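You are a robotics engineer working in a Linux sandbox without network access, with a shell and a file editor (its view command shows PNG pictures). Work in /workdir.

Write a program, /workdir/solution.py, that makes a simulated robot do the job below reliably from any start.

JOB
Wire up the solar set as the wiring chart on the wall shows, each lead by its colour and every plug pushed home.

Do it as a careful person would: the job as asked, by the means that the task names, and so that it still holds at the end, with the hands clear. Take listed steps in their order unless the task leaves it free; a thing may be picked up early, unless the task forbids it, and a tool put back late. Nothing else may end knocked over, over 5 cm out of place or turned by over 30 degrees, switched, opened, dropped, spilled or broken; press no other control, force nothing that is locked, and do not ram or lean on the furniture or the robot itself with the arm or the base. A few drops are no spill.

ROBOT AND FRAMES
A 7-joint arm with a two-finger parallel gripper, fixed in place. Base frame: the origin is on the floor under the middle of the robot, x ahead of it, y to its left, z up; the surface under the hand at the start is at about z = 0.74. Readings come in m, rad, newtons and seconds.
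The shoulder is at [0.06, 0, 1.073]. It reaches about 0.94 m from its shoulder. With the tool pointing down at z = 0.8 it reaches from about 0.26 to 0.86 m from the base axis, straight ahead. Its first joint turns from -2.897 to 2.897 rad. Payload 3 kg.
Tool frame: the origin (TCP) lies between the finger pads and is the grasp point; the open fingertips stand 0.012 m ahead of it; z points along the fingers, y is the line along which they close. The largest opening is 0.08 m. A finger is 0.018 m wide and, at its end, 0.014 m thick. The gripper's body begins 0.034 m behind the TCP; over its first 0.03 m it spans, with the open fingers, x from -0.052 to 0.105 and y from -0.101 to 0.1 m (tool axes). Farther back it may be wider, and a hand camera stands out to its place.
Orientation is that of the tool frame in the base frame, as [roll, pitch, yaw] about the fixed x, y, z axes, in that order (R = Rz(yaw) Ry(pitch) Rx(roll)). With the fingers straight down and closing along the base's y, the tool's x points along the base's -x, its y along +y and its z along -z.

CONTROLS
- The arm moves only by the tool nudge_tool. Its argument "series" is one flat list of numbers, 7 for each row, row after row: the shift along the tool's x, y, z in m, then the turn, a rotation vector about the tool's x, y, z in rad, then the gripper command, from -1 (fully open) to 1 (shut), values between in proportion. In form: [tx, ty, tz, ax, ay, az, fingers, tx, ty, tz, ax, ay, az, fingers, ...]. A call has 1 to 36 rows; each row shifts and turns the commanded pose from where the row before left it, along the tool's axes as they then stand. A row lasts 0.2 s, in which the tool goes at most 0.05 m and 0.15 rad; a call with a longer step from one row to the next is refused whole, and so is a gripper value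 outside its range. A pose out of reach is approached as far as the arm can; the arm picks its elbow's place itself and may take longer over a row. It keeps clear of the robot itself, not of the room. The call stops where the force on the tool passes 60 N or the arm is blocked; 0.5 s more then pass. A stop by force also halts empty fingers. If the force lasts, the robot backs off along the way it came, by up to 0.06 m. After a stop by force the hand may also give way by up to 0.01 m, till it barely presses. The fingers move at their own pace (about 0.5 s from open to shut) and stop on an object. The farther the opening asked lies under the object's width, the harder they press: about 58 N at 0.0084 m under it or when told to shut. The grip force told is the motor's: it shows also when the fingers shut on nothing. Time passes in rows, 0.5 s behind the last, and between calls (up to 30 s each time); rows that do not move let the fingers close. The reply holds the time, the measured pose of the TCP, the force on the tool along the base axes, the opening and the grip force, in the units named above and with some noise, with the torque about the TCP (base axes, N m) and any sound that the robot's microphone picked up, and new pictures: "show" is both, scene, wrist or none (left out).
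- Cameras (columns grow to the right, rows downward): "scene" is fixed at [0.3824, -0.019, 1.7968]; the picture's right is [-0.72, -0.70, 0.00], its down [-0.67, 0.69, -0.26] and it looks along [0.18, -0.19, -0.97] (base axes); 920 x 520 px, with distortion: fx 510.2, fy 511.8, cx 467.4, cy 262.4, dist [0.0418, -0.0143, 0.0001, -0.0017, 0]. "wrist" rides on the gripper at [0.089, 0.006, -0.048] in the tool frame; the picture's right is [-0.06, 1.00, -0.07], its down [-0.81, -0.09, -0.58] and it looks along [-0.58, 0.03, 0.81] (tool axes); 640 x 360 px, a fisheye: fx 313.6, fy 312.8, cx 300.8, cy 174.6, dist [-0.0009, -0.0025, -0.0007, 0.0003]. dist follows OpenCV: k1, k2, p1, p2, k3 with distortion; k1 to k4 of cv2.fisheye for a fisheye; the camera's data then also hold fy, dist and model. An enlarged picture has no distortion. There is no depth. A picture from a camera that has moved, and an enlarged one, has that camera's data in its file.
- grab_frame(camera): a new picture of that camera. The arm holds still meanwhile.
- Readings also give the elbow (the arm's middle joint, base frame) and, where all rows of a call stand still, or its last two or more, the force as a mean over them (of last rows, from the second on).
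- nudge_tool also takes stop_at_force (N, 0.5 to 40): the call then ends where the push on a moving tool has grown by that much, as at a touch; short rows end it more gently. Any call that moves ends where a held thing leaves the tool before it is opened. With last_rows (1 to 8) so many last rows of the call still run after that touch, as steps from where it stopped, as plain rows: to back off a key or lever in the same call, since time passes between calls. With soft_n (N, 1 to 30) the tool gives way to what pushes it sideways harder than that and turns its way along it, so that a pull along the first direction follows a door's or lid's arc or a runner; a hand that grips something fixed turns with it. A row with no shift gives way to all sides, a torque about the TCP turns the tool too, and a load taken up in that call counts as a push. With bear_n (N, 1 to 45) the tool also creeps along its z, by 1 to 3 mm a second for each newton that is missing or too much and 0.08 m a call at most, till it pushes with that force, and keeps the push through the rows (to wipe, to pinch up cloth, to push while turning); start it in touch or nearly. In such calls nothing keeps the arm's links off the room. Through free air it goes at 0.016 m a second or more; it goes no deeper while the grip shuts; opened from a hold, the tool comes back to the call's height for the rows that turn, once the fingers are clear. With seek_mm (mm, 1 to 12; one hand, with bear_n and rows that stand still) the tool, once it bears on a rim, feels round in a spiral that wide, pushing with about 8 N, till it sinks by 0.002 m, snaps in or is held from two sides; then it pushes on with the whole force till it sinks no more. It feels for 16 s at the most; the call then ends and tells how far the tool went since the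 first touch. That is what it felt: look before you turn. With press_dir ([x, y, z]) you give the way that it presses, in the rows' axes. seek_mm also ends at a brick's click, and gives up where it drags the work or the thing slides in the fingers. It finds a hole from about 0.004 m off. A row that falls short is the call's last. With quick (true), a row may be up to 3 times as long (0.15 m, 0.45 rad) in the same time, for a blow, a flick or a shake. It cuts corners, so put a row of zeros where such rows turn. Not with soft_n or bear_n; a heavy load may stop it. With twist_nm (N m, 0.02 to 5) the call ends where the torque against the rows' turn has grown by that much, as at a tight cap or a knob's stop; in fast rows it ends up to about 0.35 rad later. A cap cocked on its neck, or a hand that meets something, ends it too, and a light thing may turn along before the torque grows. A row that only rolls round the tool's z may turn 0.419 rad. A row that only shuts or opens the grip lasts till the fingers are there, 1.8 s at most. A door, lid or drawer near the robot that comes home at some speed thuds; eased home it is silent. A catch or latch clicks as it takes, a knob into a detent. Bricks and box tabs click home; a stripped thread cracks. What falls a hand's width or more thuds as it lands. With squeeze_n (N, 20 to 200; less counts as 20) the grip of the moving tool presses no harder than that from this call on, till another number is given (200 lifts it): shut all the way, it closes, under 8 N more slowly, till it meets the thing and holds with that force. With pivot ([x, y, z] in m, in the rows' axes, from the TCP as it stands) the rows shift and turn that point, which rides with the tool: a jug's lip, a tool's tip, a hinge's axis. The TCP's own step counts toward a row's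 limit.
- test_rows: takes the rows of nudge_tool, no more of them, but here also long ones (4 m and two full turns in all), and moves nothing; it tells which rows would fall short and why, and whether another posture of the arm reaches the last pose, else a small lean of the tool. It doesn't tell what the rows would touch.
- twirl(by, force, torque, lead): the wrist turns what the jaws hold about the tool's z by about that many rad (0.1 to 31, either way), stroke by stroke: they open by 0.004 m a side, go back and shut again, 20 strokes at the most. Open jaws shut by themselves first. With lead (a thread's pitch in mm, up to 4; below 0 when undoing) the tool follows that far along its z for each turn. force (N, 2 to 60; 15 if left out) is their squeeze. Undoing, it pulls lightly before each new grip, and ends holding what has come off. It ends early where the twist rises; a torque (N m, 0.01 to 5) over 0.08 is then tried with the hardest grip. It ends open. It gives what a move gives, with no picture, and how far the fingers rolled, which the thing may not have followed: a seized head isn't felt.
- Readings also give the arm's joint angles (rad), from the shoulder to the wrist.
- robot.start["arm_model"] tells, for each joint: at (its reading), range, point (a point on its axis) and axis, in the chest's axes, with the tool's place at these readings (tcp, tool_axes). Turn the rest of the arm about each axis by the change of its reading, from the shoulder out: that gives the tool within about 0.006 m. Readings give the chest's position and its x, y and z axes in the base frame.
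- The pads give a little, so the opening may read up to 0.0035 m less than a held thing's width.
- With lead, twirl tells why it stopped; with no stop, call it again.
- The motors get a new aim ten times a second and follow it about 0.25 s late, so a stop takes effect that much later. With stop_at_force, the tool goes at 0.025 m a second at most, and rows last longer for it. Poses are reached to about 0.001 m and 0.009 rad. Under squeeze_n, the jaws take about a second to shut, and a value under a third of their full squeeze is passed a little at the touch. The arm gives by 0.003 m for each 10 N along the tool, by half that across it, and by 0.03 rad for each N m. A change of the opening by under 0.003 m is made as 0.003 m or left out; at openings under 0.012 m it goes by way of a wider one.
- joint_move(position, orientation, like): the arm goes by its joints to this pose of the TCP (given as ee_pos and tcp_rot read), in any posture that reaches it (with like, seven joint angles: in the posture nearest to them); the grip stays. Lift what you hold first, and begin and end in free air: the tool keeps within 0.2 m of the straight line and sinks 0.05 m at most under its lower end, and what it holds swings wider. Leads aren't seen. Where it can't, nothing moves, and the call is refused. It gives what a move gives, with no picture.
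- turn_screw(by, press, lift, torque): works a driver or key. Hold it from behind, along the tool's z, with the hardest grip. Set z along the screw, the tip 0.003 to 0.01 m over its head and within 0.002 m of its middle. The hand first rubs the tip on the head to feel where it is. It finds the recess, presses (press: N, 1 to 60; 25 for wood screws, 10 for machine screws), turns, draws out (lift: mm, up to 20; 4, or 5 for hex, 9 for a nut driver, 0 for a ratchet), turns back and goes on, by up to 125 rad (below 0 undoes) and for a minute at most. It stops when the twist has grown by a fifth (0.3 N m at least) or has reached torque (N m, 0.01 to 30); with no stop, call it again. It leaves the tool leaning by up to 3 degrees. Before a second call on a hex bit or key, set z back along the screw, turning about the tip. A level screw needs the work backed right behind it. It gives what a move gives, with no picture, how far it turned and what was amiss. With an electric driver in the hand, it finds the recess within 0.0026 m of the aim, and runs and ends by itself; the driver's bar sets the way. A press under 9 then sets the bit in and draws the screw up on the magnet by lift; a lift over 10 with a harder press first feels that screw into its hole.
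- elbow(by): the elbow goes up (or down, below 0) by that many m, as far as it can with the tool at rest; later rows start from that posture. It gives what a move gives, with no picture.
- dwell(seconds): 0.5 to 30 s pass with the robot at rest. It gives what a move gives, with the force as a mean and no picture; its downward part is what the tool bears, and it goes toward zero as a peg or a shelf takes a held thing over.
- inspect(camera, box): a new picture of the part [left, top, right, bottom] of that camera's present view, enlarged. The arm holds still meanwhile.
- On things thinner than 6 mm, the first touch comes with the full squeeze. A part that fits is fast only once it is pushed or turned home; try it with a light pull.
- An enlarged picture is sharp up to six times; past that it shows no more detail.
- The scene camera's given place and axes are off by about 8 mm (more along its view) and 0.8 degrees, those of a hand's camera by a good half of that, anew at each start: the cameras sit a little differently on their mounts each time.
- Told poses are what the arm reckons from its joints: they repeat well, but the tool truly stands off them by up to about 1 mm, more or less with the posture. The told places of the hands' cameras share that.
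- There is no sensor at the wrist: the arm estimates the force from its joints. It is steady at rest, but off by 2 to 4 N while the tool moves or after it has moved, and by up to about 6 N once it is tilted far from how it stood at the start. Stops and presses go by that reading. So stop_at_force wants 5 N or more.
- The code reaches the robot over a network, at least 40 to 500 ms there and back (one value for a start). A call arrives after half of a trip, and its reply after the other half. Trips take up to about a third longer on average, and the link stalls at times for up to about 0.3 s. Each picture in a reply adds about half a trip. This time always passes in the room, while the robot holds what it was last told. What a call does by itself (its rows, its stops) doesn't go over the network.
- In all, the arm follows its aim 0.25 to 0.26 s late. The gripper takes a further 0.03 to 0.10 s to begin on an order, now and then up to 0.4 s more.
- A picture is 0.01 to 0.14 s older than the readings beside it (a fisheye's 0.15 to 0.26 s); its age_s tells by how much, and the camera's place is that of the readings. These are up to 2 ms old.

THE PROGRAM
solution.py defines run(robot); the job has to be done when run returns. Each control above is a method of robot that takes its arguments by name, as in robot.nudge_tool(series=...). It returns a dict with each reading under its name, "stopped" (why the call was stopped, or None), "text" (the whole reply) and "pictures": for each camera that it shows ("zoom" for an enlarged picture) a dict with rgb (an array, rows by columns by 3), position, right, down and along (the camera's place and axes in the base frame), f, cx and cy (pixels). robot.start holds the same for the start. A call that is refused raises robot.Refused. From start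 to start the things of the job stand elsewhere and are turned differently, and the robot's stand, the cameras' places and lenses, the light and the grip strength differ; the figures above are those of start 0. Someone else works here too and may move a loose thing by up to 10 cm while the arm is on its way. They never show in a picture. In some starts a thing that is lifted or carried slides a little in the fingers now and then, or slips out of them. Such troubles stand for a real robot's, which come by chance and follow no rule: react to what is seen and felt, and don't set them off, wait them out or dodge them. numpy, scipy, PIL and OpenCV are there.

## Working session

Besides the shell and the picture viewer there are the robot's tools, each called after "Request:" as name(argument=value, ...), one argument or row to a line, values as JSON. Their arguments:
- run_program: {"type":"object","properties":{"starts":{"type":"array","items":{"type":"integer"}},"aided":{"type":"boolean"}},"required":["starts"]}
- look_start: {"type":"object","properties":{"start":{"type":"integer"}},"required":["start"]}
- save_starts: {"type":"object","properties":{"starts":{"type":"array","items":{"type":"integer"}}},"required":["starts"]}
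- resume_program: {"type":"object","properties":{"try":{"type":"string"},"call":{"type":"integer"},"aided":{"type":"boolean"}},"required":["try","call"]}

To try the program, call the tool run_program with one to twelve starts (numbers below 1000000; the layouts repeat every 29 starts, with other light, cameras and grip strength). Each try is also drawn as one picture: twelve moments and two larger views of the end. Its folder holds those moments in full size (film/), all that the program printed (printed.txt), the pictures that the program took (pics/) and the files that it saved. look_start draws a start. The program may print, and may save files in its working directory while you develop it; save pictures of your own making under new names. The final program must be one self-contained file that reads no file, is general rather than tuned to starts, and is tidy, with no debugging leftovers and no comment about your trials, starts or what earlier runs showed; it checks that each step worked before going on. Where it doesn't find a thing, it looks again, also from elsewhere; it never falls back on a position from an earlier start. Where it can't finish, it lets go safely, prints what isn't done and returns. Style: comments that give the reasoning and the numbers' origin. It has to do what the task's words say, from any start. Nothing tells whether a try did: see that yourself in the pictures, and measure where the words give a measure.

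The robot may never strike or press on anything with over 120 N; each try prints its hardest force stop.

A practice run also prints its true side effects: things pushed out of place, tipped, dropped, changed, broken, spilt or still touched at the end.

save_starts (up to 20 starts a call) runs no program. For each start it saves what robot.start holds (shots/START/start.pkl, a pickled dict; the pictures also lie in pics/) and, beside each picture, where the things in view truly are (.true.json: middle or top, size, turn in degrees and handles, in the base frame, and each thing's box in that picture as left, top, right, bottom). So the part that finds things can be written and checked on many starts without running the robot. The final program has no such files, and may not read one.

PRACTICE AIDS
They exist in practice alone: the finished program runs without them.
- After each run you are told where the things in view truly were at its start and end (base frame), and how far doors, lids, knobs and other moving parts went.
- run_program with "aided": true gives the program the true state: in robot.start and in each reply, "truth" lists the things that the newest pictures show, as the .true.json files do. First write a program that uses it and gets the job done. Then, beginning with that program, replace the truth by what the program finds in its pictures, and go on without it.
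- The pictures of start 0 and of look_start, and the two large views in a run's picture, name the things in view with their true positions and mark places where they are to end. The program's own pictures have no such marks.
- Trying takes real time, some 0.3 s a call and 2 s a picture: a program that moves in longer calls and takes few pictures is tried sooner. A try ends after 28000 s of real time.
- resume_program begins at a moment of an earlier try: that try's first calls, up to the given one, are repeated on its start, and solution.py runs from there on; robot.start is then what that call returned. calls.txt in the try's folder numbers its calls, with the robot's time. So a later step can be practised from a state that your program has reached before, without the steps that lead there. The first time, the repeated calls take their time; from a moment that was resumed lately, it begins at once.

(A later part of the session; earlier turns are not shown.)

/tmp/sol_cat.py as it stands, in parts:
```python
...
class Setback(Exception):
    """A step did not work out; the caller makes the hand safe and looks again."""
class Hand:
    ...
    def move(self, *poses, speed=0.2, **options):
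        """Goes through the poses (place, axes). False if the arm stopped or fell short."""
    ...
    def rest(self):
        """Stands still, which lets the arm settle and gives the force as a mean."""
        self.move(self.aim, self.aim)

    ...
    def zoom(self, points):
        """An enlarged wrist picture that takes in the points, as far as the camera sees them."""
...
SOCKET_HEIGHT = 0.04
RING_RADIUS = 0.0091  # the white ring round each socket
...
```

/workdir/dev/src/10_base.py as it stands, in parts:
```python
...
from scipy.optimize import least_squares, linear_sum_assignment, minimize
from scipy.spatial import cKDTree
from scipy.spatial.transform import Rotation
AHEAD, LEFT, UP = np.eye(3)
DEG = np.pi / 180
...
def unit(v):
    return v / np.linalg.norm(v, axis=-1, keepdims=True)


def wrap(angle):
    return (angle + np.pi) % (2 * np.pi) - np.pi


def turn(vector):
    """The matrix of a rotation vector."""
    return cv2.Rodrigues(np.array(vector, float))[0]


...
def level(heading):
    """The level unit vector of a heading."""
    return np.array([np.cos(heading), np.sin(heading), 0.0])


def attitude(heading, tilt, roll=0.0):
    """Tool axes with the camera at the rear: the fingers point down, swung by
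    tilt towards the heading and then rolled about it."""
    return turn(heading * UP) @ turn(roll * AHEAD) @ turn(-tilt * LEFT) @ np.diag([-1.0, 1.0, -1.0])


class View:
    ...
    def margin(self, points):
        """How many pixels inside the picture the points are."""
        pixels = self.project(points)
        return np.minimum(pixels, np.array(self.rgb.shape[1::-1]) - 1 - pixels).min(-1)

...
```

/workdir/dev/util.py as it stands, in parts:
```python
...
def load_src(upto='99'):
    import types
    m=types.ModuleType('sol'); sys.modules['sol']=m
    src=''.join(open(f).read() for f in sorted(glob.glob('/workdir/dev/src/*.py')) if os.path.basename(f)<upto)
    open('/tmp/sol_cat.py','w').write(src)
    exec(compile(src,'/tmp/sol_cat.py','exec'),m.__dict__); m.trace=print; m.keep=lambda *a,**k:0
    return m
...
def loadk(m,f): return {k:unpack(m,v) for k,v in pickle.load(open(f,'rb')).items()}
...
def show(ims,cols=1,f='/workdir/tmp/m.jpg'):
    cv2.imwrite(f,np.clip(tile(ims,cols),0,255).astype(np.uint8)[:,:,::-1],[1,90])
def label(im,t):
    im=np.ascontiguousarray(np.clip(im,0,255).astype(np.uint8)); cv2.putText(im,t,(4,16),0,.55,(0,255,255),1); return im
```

View /workdir/tmp/m.jpg

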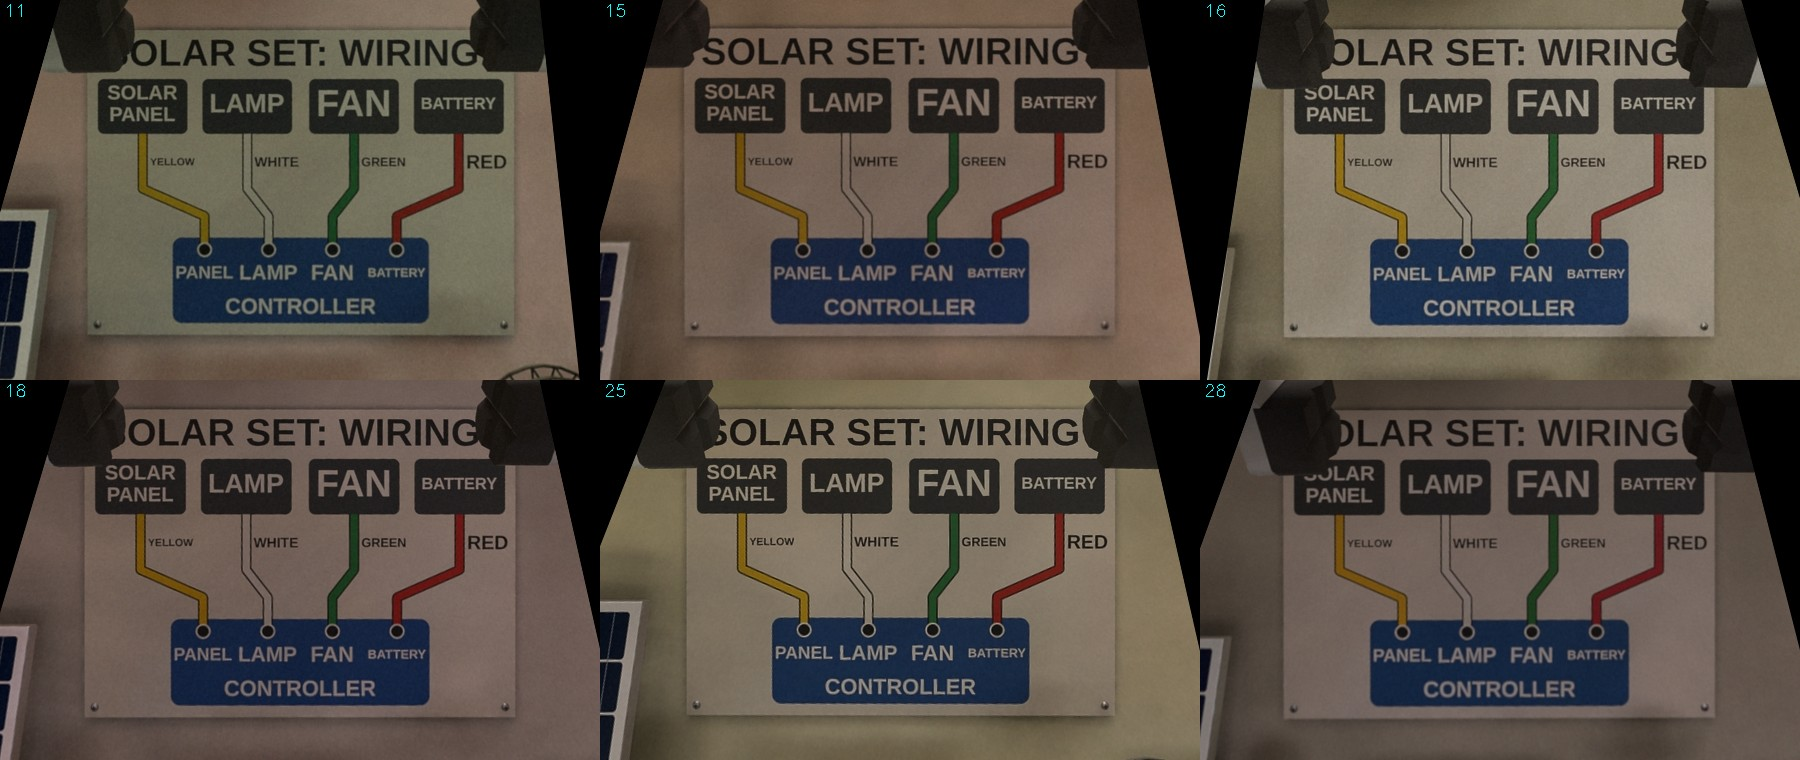

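```bash
cd /workdir/dev && cat > src/40_sight.py <<'E'


# ---------------------------------------------------------------- the chart and the leads, by sight

# Hue ranges in degrees, once the light's cast is taken out; white is told by its brightness.
HUES = {"yellow": (26, 72), "green": (85, 175), "red": (-35, 20)}
COLOURS = [*HUES, "white"]
DEVICE_SOCKETS, CONTROLLER_SOCKETS = [0, 1, 6, 7], [2, 3, 4, 5]
BENCH_FRONT, BENCH_SIDE = -0.268, 0.465

# A plug at its nominal size: a square body with the pin ahead and a tapering boot behind.
PLUG_WIDTH, PLUG_LENGTH, PIN_LENGTH, BOOT_LENGTH = 0.013, 0.030, 0.008, 0.011
CORD_WIDTH = 0.0045


def colour_masks(relative):
    """Which pixels have each lead's colour, given their ratio to a neutral background."""
    hue, saturation, value = cv2.split(cv2.cvtColor(np.float32(relative), cv2.COLOR_RGB2HSV))
    vivid = (saturation > 0.4) & (saturation * value > 0.2)
    masks = {colour: vivid & ((hue - low) % 360 < high - low) for colour, (low, high) in HUES.items()}
    whiteness = np.where(saturation < 0.3, relative.mean(2) - 1, 0)
    # Edges are cut at a share of the contrast nearby, but not within the grain of the picture.
    masks["white"] = whiteness > np.maximum(0.09, 0.25 * ndimage.maximum_filter(whiteness, 7))
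    return masks


def chart_wiring(view):
    """The two sockets that the chart joins by each colour, or None if it is not plain to read.
    The chart hangs 0.18 m behind the sockets; its lines are read where they leave the devices'
    boxes and where they enter the controller's."""
    y, z = np.meshgrid(np.arange(-0.2, 0.2, 0.001), np.arange(0.222, 0.32, 0.001))
    sheet = view.colours(np.dstack([np.full_like(y, 0.18), y, z]))
    masks = colour_masks(sheet / (np.median(sheet, (0, 1)) + 1))
    wiring = {colour: [] for colour in COLOURS}
    for sockets, pitch, height in ((DEVICE_SOCKETS, 0.105, 0.3), (CONTROLLER_SOCKETS, 0.064, 0.234)):
        windows = [(abs(y - column * pitch) < 0.02) & (abs(z - height) < 0.012) for column in (1.5, 0.5, -0.5, -1.5)]
        # A line fills a fifth of its window; the white one is the one that leaves it blank.
        found = [next((c for c in HUES if masks[c][window].mean() > 0.06), "white") for window in windows]
        if len(set(found)) < 4:
            return None
        for colour, socket in zip(found, sockets):
            wiring[colour].append(socket)
    return {colour: sorted(sockets) for colour, sockets in wiring.items()}


def read_chart(hand):
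    for place in ((-0.2, 0, 0.42), (-0.15, 0.08, 0.4), (-0.15, -0.08, 0.45)):
        if hand.move((np.array(place), attitude(0, 30 * DEG))):
            hand.rest()
            wiring = chart_wiring(hand.zoom(np.array([[0.18, y, z] for y in (-0.25, 0.25) for z in (0.15, 0.4)])))
            if wiring:
                return wiring
    raise Setback("the wiring chart could not be read")


@dataclass
class Plug:
    """A loose plug: the middle of its body, and where its pin points."""
    middle: np.ndarray
    heading: float
    misfit: float


class Plan:
    """Pictures taken from one place, redrawn as a map at the height of a lying plug's axis."""

    def __init__(self, views, size, low, high, step):
        self.size, self.step, self.eye = size, step, views[0].place
        x, y = np.mgrid[low[0]:high[0]:step, low[1]:high[1]:step]
        self.grid = np.dstack([x, y, np.full_like(x, size * PLUG_WIDTH / 2)])
        # The map ends under the sockets' white rings, and short of the frame that shows at the bench's corners.
        far = self.onto_map(np.array([0, 0, size * (SOCKET_HEIGHT - RING_RADIUS) - 0.002]))[0]
        margins = np.array([view.margin(self.grid) for view in views])
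        self.seen = (margins.max(0) > 1) & (x < far) & (abs(y) < BENCH_SIDE - np.where(x < BENCH_FRONT + 0.004, 0.025, 0.01))
        bare = self.seen & (x > BENCH_FRONT + 0.005) & (x < -0.008)
        self.relative = np.zeros_like(self.grid)
        for number, view in enumerate(views):
            colours = cv2.GaussianBlur(view.colours(self.grid), (0, 0), 0.0005 / step)
            part, sample = margins.argmax(0) == number, bare & (margins[number] > 1)
            if sample.any():
                self.relative[part] = (colours / self.background(colours, sample))[part]
        self.masks = {colour: self.seen & ndimage.binary_opening(mask, np.ones((round(0.002 / step),) * 2))
                      for colour, mask in colour_masks(self.relative).items()}

    def background(self, colours, sample):
        """The bench top's own colour, shadows included: the median over 0.06 m, in which leads are few."""
        stride = round(0.004 / self.step)
        thinned = np.where(sample[..., None], colours, np.nan)[::stride, ::stride]
        padded = np.pad(thinned, ((7, 7), (7, 7), (0, 0)), constant_values=np.nan)
        windows = np.lib.stride_tricks.sliding_window_view(padded, (15, 15), (0, 1))[::2, ::2]
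        known = sample[::2 * stride, ::2 * stride]
        median = np.ones((*known.shape, 3), np.float32)
        median[known] = np.nanmedian(windows[known], (2, 3))
        nearest = ndimage.distance_transform_edt(~known, return_distances=False, return_indices=True)
        return cv2.resize(median[tuple(nearest)], colours.shape[1::-1]) + 0.1

    def onto_map(self, points):
        """Where points at any height appear on the map."""
        return self.eye + (points - self.eye) * (self.grid[0, 0, 2] - self.eye[2]) / (points[..., 2:] - self.eye[2])

    def read(self, layer, points):
        cells = (self.onto_map(points) - self.grid[0, 0])[..., :2] / self.step
        return ndimage.map_coordinates(layer, np.moveaxis(cells, -1, 0), float, order=0, mode="nearest")

    def socket_colour(self, socket):
        """The colour of the plug that sticks in a socket, or None."""
        body = socket + self.size * np.array([[x, y, 0] for x in np.linspace(-0.024, -0.014, 6)
                                              for y in np.linspace(-0.004, 0.004, 9)])
        top = body + self.size * PLUG_WIDTH / 2 * UP
        return next((colour for colour in COLOURS if self.read(self.masks[colour], top).mean() > 0.7), None)

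    def outline(self, points, middle, heading):
        """About how far the points lie outside the outline of a plug and the start of its cord.
        Seen at a slant, the top is drawn away from the camera and the underside towards it."""
        half_width, half_length = self.size * PLUG_WIDTH / 2, self.size * PLUG_LENGTH / 2
        axes = turn(heading * UP)[:2, :2]
        along, across = ((points - middle) @ axes).T
        slant = (middle - self.eye[:2]) @ axes / (self.eye[2] - half_width) + 1e-9
        smear, normal = 0.8 * half_width * abs(slant), unit(slant[::-1] * [1, -1])  # 0.8: the edges are rounded
        body = np.max([abs(along) - half_length - smear[0], abs(across) - half_width - smear[1],
                       abs(along * normal[0] + across * normal[1]) - abs(normal) @ [half_length, half_width]], 0)
        radius = np.interp(-along - half_length, [0, self.size * BOOT_LENGTH], [0.65 * half_width, CORD_WIDTH / 2])
        return np.minimum(body, np.maximum(abs(across) - radius * np.hypot(1, slant[1]), along))

    def fit_plug(self, colour, guess):
        """Fits the outline to the colour's mask. Other leads may lie on top, so their pixels don't count."""
        hidden = ~self.seen | np.any([mask for other, mask in self.masks.items() if other != colour], 0)
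        fit = np.r_[guess[:2], 0.0]
        for headings in (np.arange(0, 360, 10) * DEG, None):
            near = (np.linalg.norm(self.grid[..., :2] - fit[:2], axis=2) < 0.028) & ~hidden
            points, mask = self.grid[near][:, :2], self.masks[colour][near]

            def misses(x):
                return 0.5 - 0.5 * np.tanh(self.outline(points, x[:2], x[2]) / self.step) - mask

            if headings is None:
                starts = [fit]
            else:
                heading = min(headings, key=lambda h: np.sum(misses(np.r_[fit[:2], h]) ** 2))
                starts = [np.r_[fit[:2], heading + flip] for flip in (0, np.pi)]
            best = min((least_squares(misses, x, x_scale=[0.001, 0.001, 0.1], max_nfev=25) for x in starts),
                       key=lambda result: result.cost)
            fit = best.x
        misfit = 2 * best.cost * self.step ** 2 / (PLUG_WIDTH * PLUG_LENGTH)
        return Plug(np.r_[fit[:2], self.grid[0, 0, 2]], wrap(fit[2]), misfit)

    def plugs(self, colour):
        """The plugs of one colour, best fit first: they are where the mask is twice as thick as a cord."""
        thick, count = ndimage.label(ndimage.distance_transform_edt(self.masks[colour]) * self.step > 0.0044 * self.size)
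        found = []
        for plug in sorted((self.fit_plug(colour, self.grid[thick == n + 1].mean(0)) for n in range(count)),
                           key=lambda plug: plug.misfit):
            if plug.misfit < 10.4 and all(np.linalg.norm(plug.middle - other.middle) > 0.01 for other in found):
                found.append(plug)
        return found

    def cord(self, colour, start=None, end=None):
        """The line along a lead, in steps of 5 mm. An end that is not given is as far as the lead shows."""
        stride = round(0.002 / self.step)
        points = self.grid[::stride, ::stride][self.masks[colour][::stride, ::stride]]
        if len(points) < 20:
            return None
        tree = cKDTree(points)
        # Hops of up to 0.04 m pass under other leads; their steep price keeps the line on the mask elsewhere.
        hops = tree.sparse_distance_matrix(tree, 0.04, output_type="coo_matrix").tocsr()
        hops.data *= 1 + np.minimum(hops.data / 0.004, 3)
        parts = csgraph.connected_components(hops)[1]
        main = np.flatnonzero(parts == np.bincount(parts).argmax())

        def farthest(first):
            return main[csgraph.dijkstra(hops, indices=first)[main].argmax()]

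        def nearest(point):
            return main[np.linalg.norm(points[main] - point, axis=1).argmin()]

        first = farthest(main[0]) if start is None else nearest(start)
        route = [farthest(first) if end is None else nearest(end)]
        before = csgraph.dijkstra(hops, indices=first, return_predecessors=True)[1]
        while route[-1] != first:
            route.append(before[route[-1]])
        line = np.array([points[near].mean(0) for near in tree.query_ball_point(points[route[::-1]], 0.007)])
        length = np.r_[0, np.linalg.norm(np.diff(line, axis=0), axis=1).cumsum()]
        if length[-1] < 0.03:
            return None
        return np.array([np.interp(np.arange(0, length[-1], 0.005), length, column) for column in line.T]).T
E
sed -i 's/^from scipy.spatial import cKDTree/from scipy.sparse import csgraph\nfrom scipy.spatial import cKDTree/' src/10_base.py
cat >> util.py <<'E'
RGB=dict(yellow=(255,255,0),green=(0,255,0),red=(255,0,0),white=(0,200,255))
def draw_plan(m,P,plugs={},cords={},zoom=1,masks=True):
    im=np.clip(P.relative*130,0,255).astype(np.uint8)
    im[~P.seen]//=2
    im=cv2.resize(im,None,fx=zoom,fy=zoom,interpolation=cv2.INTER_LINEAR)
    px=lambda p:tuple(int(round(v)) for v in (((p-P.grid[0,0])[1::-1]/P.step+.5)*zoom-.5))
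    if masks:
        for c,k in P.masks.items():
            k=cv2.resize(k.astype(np.uint8),im.shape[1::-1],interpolation=cv2.INTER_NEAREST)
            cv2.drawContours(im,cv2.findContours(k,cv2.RETR_LIST,cv2.CHAIN_APPROX_NONE)[0],-1,RGB[c],1)
    for c,L in cords.items():
        if L is not None:
            for p in L: cv2.circle(im,px(p),1,(0,0,0),-1)
    for c,pl in plugs.items():
        for p in pl:
            cv2.line(im,px(p.middle),px(p.middle+m.level(p.heading)*.035),(255,0,255),1); cv2.circle(im,px(p.middle),2,(0,0,255),-1)
    return np.ascontiguousarray(im[::-1,::-1])
E
cat > t3.py <<'E'
from util import *
import time
m=load_src()
ims=[]
for s in (11,15,16,18,25,28):
    k=loadk(m,f'../runs/008_start{s}/k011_over.pkl')
    t=time.time()
    P=m.Plan(k['views'],k['size'],(-0.32,-0.47),(0.04,0.47),0.001); t1=time.time()
    pl={c:P.plugs(c) for c in m.COLOURS}; t2=time.time()
    co={c:P.cord(c,*[p.middle for p in pl[c][:2]]) for c in m.COLOURS}
    print(s,round(k['size'],3),'%.1f %.1f %.1f'%(t1-t,t2-t1,time.time()-t2),{c:([round(float(p.misfit),2) for p in pl[c]],len(co[c])*5) for c in pl})
    ims.append(label(draw_plan(m,P,pl,co),str(s)))
show(ims,2)
E
python3 t3.py
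```

```text
11 1.079 0.4 0.7 0.0 {'yellow': ([0.11, 0.14], 590), 'green': ([0.21, 0.29], 360), 'red': ([0.14, 0.16], 590), 'white': ([0.12, 0.45], 365)}
15 0.974 0.3 0.8 0.0 {'yellow': ([0.07, 0.14], 590), 'green': ([0.22, 0.27], 355), 'red': ([0.09, 0.16], 580), 'white': ([0.15, 0.34, 0.36, 0.36, 0.44], 130)}
16 0.951 0.3 0.5 0.0 {'yellow': ([0.08, 0.11], 585), 'green': ([0.2, 0.2], 355), 'red': ([0.07, 0.12], 585), 'white': ([0.11, 0.35], 355)}
18 0.965 0.3 0.5 0.0 {'yellow': ([0.11], 245), 'green': ([0.15, 0.19], 355), 'red': ([0.07, 0.13], 365), 'white': ([0.12, 0.18, 0.42, 0.72], 360)}
25 1.043 0.3 0.5 0.0 {'yellow': ([], 360), 'green': ([0.14], 370), 'red': ([0.07, 0.18], 585), 'white': ([0.34, 0.66, 0.67, 0.71], 80)}
28 0.928 0.3 0.4 0.0 {'yellow': ([0.07, 0.11], 585), 'green': ([0.08, 0.16], 355), 'red': ([0.14], 435), 'white': ([0.09, 0.31], 360)}
```

View /workdir/tmp/m.jpg

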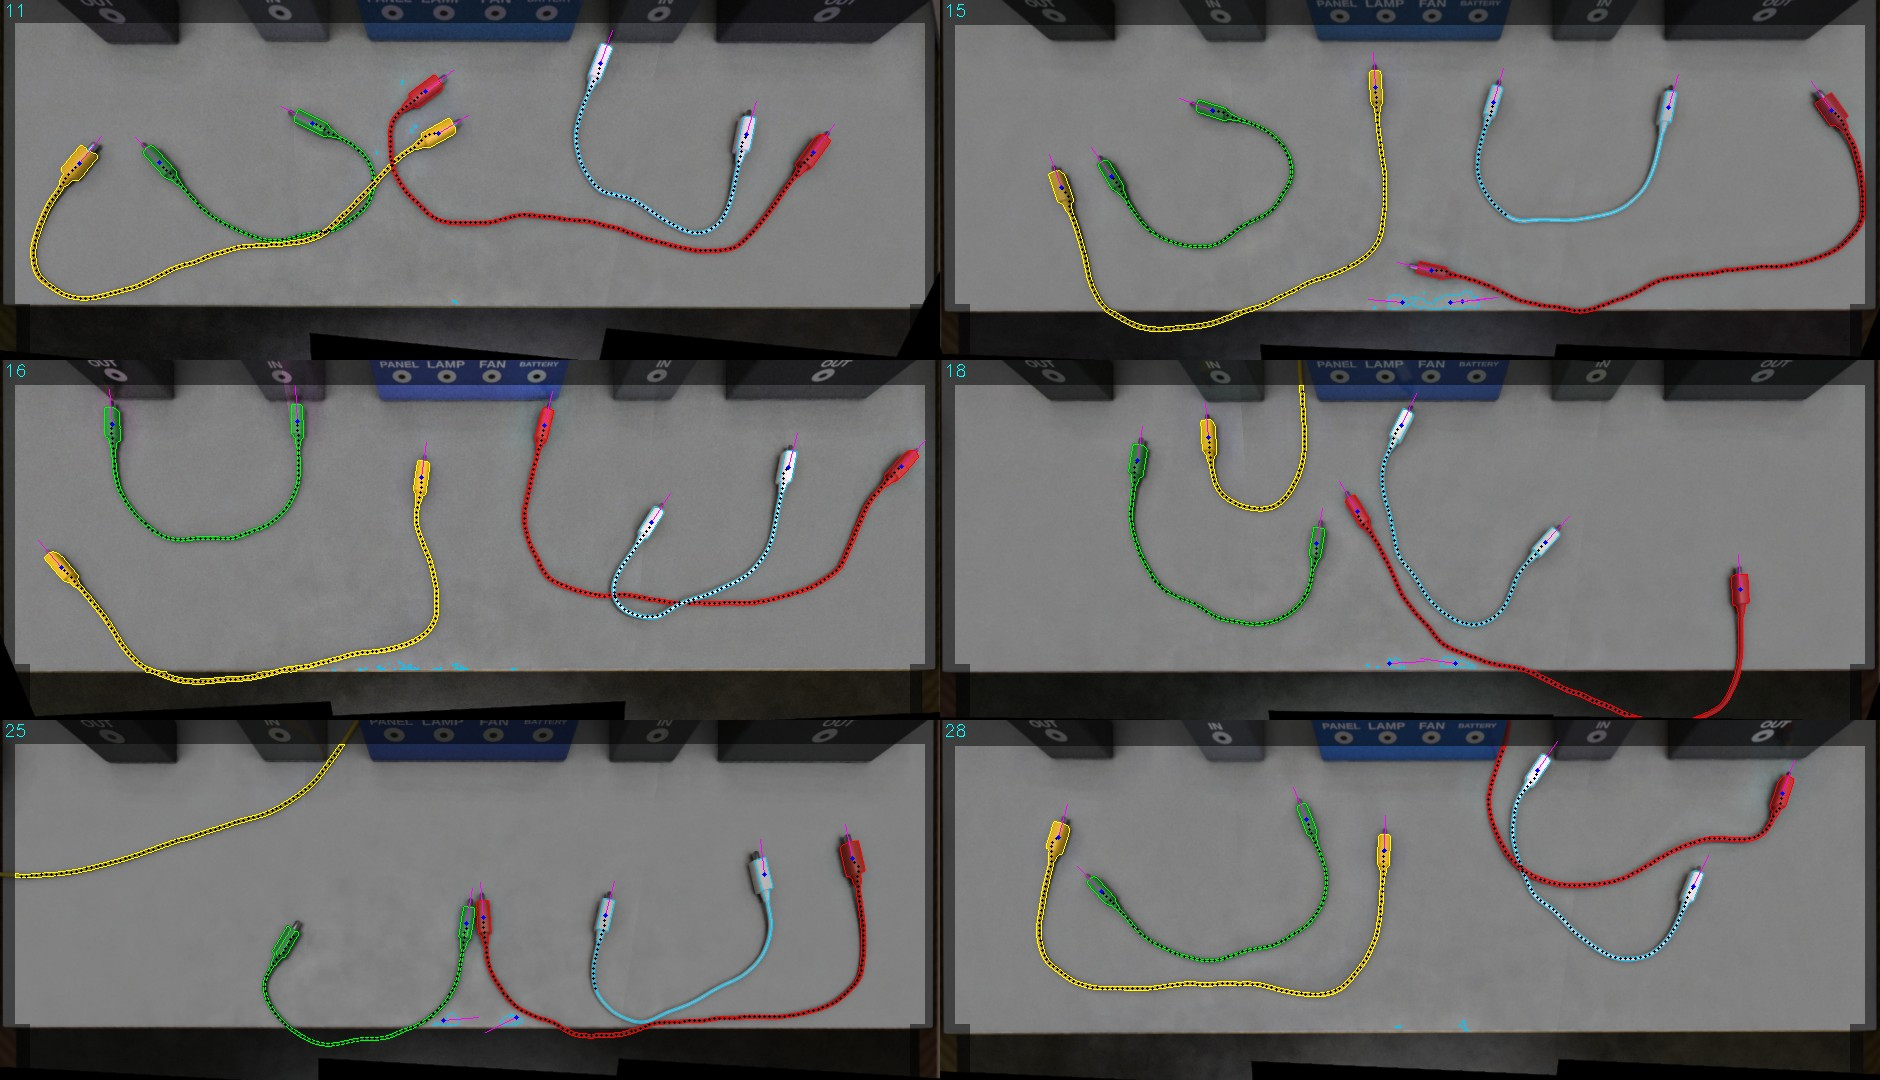

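```bash
cd /workdir/dev && cat > t4.py <<'E'
from util import *
m=load_src()
ims=[]
for s,cs in ((25,[(290,940),(470,920),(607,915),(762,872),(480,1015)]),(15,[(1493-940,102),(1668-940,105),(1430-940,290),(1212-940,110),(1112-940,175)])):
    k=loadk(m,f'../runs/008_start{s}/k011_over.pkl')
    P=m.Plan(k['views'],k['size'],(-0.32,-0.47),(0.04,0.47),0.001)
    R=P.relative[::-1,::-1]
    a=[];b=[]
    for u,v in cs:
        v%=360
        c=R[v-35:v+35,u-35:u+35]
        a.append(cv2.resize(c*150,None,fx=5,fy=5,interpolation=cv2.INTER_NEAREST))
        b.append(cv2.resize((c-1)*400+128,None,fx=5,fy=5,interpolation=cv2.INTER_NEAREST))
        print(s,c[35,24:47].mean(1).round(2)); print('   ',(1-c[35,24:47].min(1)/c[35,24:47].max(1)).round(2))
    ims+=a+b
show(ims,5)
E
python3 t4.py
```

```text
25 [0.51 0.55 0.59 0.61 0.64 0.67 0.7  0.74 0.76 0.67 0.55 0.47 0.42 0.38 0.36 0.34 0.33 0.36 0.42 0.51 0.63 0.76 0.83]
    [0.53 0.52 0.47 0.45 0.43 0.4  0.37 0.34 0.33 0.38 0.46 0.52 0.54 0.54 0.52 0.49 0.44 0.32 0.14 0.04 0.02 0.02 0.01]
25 [0.77 0.61 0.52 0.55 0.61 0.7  0.75 0.78 0.77 0.78 0.76 0.7  0.6  0.52 0.43 0.34 0.32 0.31 0.38 0.47 0.56 0.68 0.79]
    [0.11 0.3  0.53 0.58 0.54 0.49 0.46 0.44 0.44 0.44 0.45 0.49 0.56 0.58 0.52 0.29 0.06 0.28 0.67 0.77 0.74 0.64 0.56]
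25 [0.46 0.66 0.81 1.03 1.17 1.28 1.34 1.38 1.39 1.38 1.38 1.38 1.38 1.37 1.33 1.22 0.88 0.85 0.87 0.89 0.9  0.92 0.93]
    [0.06 0.06 0.08 0.05 0.05 0.03 0.02 0.02 0.01 0.01 0.02 0.01 0.01 0.02 0.02 0.01 0.02 0.   0.01 0.01 0.01 0.   0.01]
25 [0.66 0.72 0.77 0.81 0.91 1.02 1.13 1.24 1.33 1.4  1.41 1.4  1.4  1.39 1.38 1.37 1.37 1.34 1.22 0.92 0.92 0.94 0.96]
    [0.04 0.05 0.07 0.07 0.05 0.04 0.04 0.03 0.02 0.01 0.01 0.01 0.01 0.01 0.01 0.02 0.02 0.01 0.01 0.03 0.02 0.01 0.01]
25 [1.03 1.03 1.03 1.02 1.01 1.01 1.01 1.02 1.02 1.01 1.02 1.01 1.02 1.02 1.01 1.   1.01 1.01 1.02 1.01 1.01 1.01 1.01]
    [0.02 0.02 0.   0.   0.01 0.   0.01 0.01 0.01 0.01 0.01 0.01 0.01 0.01 0.01 0.01 0.01 0.01 0.01 0.01 0.01 0.01 0.  ]
15 [0.78 0.71 0.62 0.62 0.94 1.18 1.3  1.38 1.4  1.4  1.41 1.4  1.4  1.4  1.38 1.35 1.23 0.97 0.78 0.81 0.85 0.88 0.9 ]
    [0.02 0.02 0.02 0.02 0.02 0.03 0.03 0.02 0.03 0.03 0.03 0.02 0.01 0.01 0.02 0.02 0.02 0.01 0.03 0.02 0.01 0.01 0.03]
15 [0.48 0.47 0.61 0.69 0.77 0.94 1.13 1.26 1.34 1.38 1.4  1.41 1.42 1.41 1.4  1.4  1.36 1.2  0.95 0.9  0.9  0.92 0.94]
    [0.05 0.04 0.02 0.01 0.   0.01 0.02 0.03 0.03 0.03 0.03 0.04 0.04 0.04 0.04 0.03 0.02 0.02 0.01 0.02 0.02 0.03 0.01]
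15 [1.07 1.08 1.08 1.08 1.07 1.07 1.08 1.05 1.03 1.03 1.02 1.02 1.01 1.02 1.01 1.   1.   1.01 1.03 1.03 1.03 1.04 1.03]
    [0.04 0.04 0.04 0.04 0.04 0.05 0.05 0.04 0.04 0.05 0.06 0.06 0.05 0.05 0.05 0.06 0.06 0.06 0.06 0.07 0.07 0.06 0.05]
15 [0.54 0.53 0.54 0.58 0.58 0.6  0.63 0.64 0.64 0.65 0.63 0.64 0.63 0.61 0.6  0.6  0.6  0.58 0.59 0.58 0.59 0.58 0.55]
    [0.51 0.5  0.5  0.49 0.49 0.48 0.45 0.45 0.44 0.44 0.45 0.44 0.45 0.46 0.47 0.47 0.48 0.48 0.48 0.49 0.51 0.51 0.51]
15 [0.9  0.76 0.57 0.51 0.54 0.58 0.61 0.62 0.63 0.63 0.6  0.56 0.51 0.46 0.41 0.36 0.33 0.33 0.39 0.47 0.54 0.65 0.75]
    [0.04 0.18 0.41 0.53 0.53 0.5  0.48 0.47 0.46 0.45 0.46 0.49 0.52 0.55 0.57 0.54 0.49 0.38 0.22 0.07 0.02 0.01 0.02]
```

View /workdir/tmp/m.jpg

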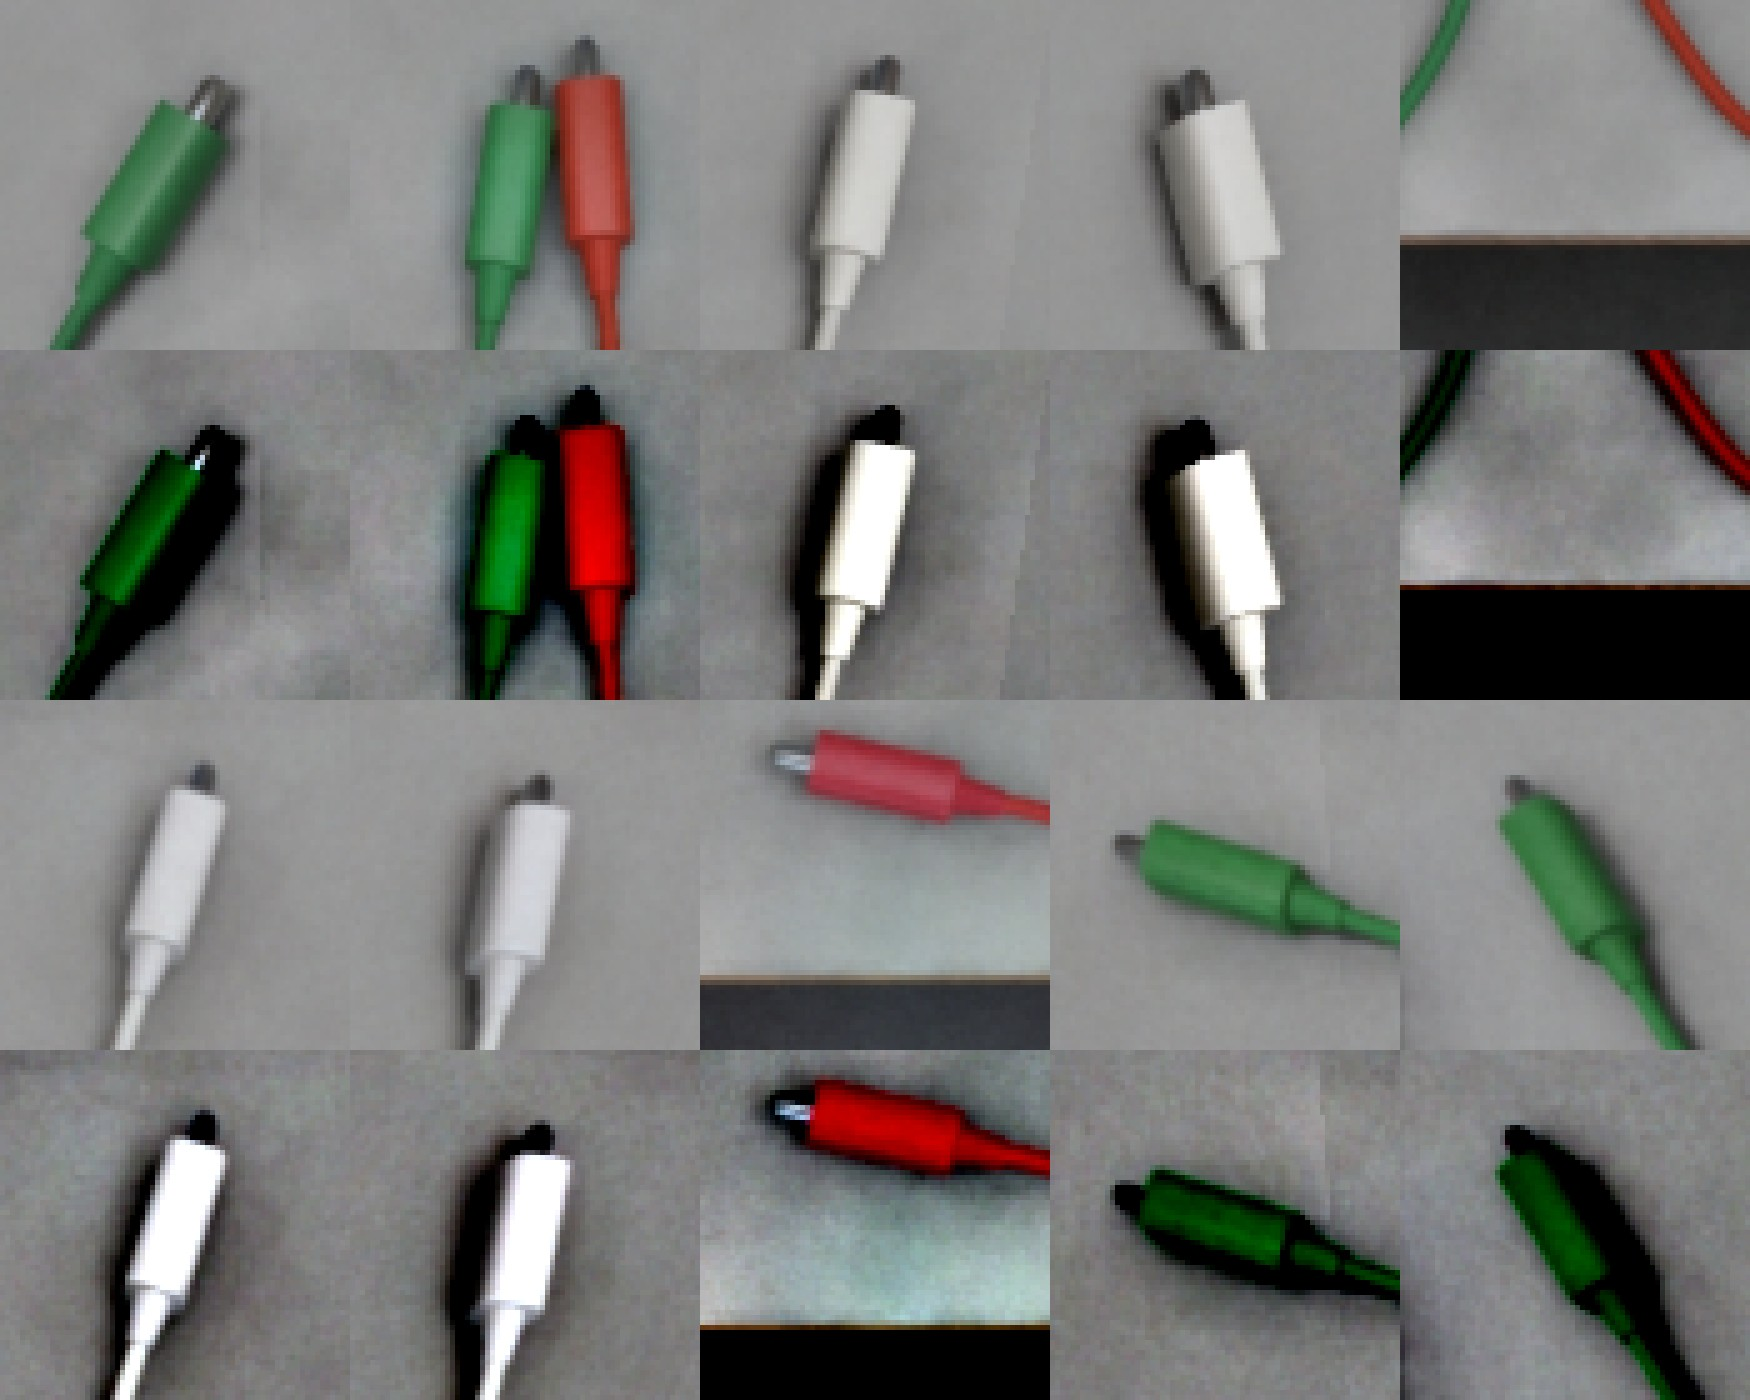

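```bash
cd /workdir/dev && python3 - <<'E'
s=open('src/40_sight.py').read()
a=s.index('    vivid = '); b=s.index('    return masks')
s=s[:a]+'''    vivid = (saturation > 0.27) & (saturation * value > 0.12)
    masks = {colour: vivid & ((hue - low) % 360 < high - low) for colour, (low, high) in HUES.items()}
    # White is 1.2 to 1.9 times as bright as the bench. Its edge is cut at a quarter of the contrast,
    # and is sharp, which that of a patch of light is not.
    excess = relative.mean(2) - 1
    bright = ~vivid & (excess > np.maximum(0.09, 0.25 * ndimage.maximum_filter(excess, 7)))
    parts, count = ndimage.label(bright)
    rims = parts * ~ndimage.binary_erosion(bright)
    sharpness = ndimage.median(ndimage.morphological_gradient(excess, 5), rims, np.arange(count + 1))
    masks["white"] = bright & (sharpness > 0.16)[parts]
'''+s[b:]
open('src/40_sight.py','w').write(s)
E
python3 t3.py
cat > t5.py <<'E'
from util import *
m=load_src()
for s in (11,15,16,18,25,28):
    k=loadk(m,f'../runs/008_start{s}/k011_over.pkl')
    print(s,round(k['size'],3),m.chart_wiring(loadk(m,f'../runs/008_start{s}/k012_chart.pkl')['view']))
    P=m.Plan(k['views'],k['size'],(-0.32,-0.47),(0.04,0.47),0.001)
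    o=[]
    for c in m.COLOURS:
        for p in P.plugs(c):
            near=np.linalg.norm(P.grid-p.middle,axis=2)<.028; pts=P.grid[near][:,:2]; mk=P.masks[c][near]
            def f(x):
                m.PLUG_WIDTH,m.PLUG_LENGTH=x[3:5]
                return .5-.5*np.tanh(P.outline(pts,x[:2],x[2])/.001)-mk
            x=m.least_squares(f,np.r_[p.middle[:2],p.heading,.013,.03],x_scale=[.001,.001,.1,.001,.001]).x
            m.PLUG_WIDTH,m.PLUG_LENGTH=.013,.03
            o.append('%s %.1f %.1f'%(c[0],*(x[3:]*1000)))
    print('   ',' | '.join(o))
E
python3 t5.py
```

```text
11 1.079 0.3 0.5 0.0 {'yellow': ([0.11, 0.11], 590), 'green': ([0.14, 0.15], 365), 'red': ([0.11, 0.13], 590), 'white': ([0.12, 0.45], 365)}
15 0.974 0.3 0.5 0.0 {'yellow': ([0.08, 0.12], 590), 'green': ([0.14, 0.15], 360), 'red': ([0.07, 0.11], 585), 'white': ([0.15, 0.44], 360)}
16 0.951 0.3 0.5 0.0 {'yellow': ([0.1, 0.12, 0.46], 585), 'green': ([0.15, 0.16], 355), 'red': ([0.09, 0.11], 590), 'white': ([0.11, 0.35], 355)}
18 0.965 0.3 0.4 0.0 {'yellow': ([0.1], 245), 'green': ([0.1, 0.14], 355), 'red': ([0.07, 0.11], 365), 'white': ([0.12, 0.18], 360)}
25 1.043 0.3 0.3 0.0 {'yellow': ([], 360), 'green': ([0.06, 0.16], 355), 'red': ([0.07, 0.14], 585), 'white': ([0.34, 0.67], 360)}
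28 0.928 0.3 0.4 0.0 {'yellow': ([0.1, 0.11], 585), 'green': ([0.06, 0.11], 355), 'red': ([0.12], 435), 'white': ([0.09, 0.31], 360)}
11 1.079 {'yellow': [0, 2], 'green': [4, 6], 'red': [5, 7], 'white': [1, 3]}
    y 12.7 32.0 | y 12.7 31.0 | g 11.5 32.1 | g 11.5 31.8 | r 12.3 31.9 | r 12.1 32.8 | w 12.1 27.9 | w 9.0 31.4
15 0.974 {'yellow': [0, 2], 'green': [4, 6], 'red': [5, 7], 'white': [1, 3]}
    y 13.4 31.7 | y 12.0 32.6 | g 11.2 31.4 | g 11.1 31.6 | r 12.4 31.2 | r 12.2 30.8 | w 11.6 25.9 | w 8.5 29.2
16 0.951 {'yellow': [0, 2], 'green': [4, 6], 'red': [5, 7], 'white': [1, 3]}
    y 13.5 32.3 | y 12.5 33.9 | y 11.3 48.7 | g 11.0 32.8 | g 11.3 32.0 | r 13.8 31.1 | r 12.3 33.2 | w 11.6 29.9 | w 9.2 32.1
18 0.965 {'yellow': [0, 2], 'green': [4, 6], 'red': [5, 7], 'white': [1, 3]}
    y 12.7 32.9 | g 11.7 31.6 | g 11.5 31.2 | r 12.8 32.2 | r 12.1 31.5 | w 12.0 26.5 | w 10.9 28.5
25 1.043 {'yellow': [0, 2], 'green': [4, 6], 'red': [5, 7], 'white': [1, 3]}
    g 12.8 30.0 | g 11.3 30.3 | r 13.0 30.7 | r 12.0 31.5 | w 9.6 28.1 | w 7.7 29.7
28 0.928 {'yellow': [0, 2], 'green': [4, 6], 'red': [5, 7], 'white': [1, 3]}
    y 13.8 31.9 | y 12.8 32.4 | g 12.9 30.7 | g 11.4 31.9 | r 12.1 33.4 | w 11.7 29.9 | w 9.3 30.8
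```

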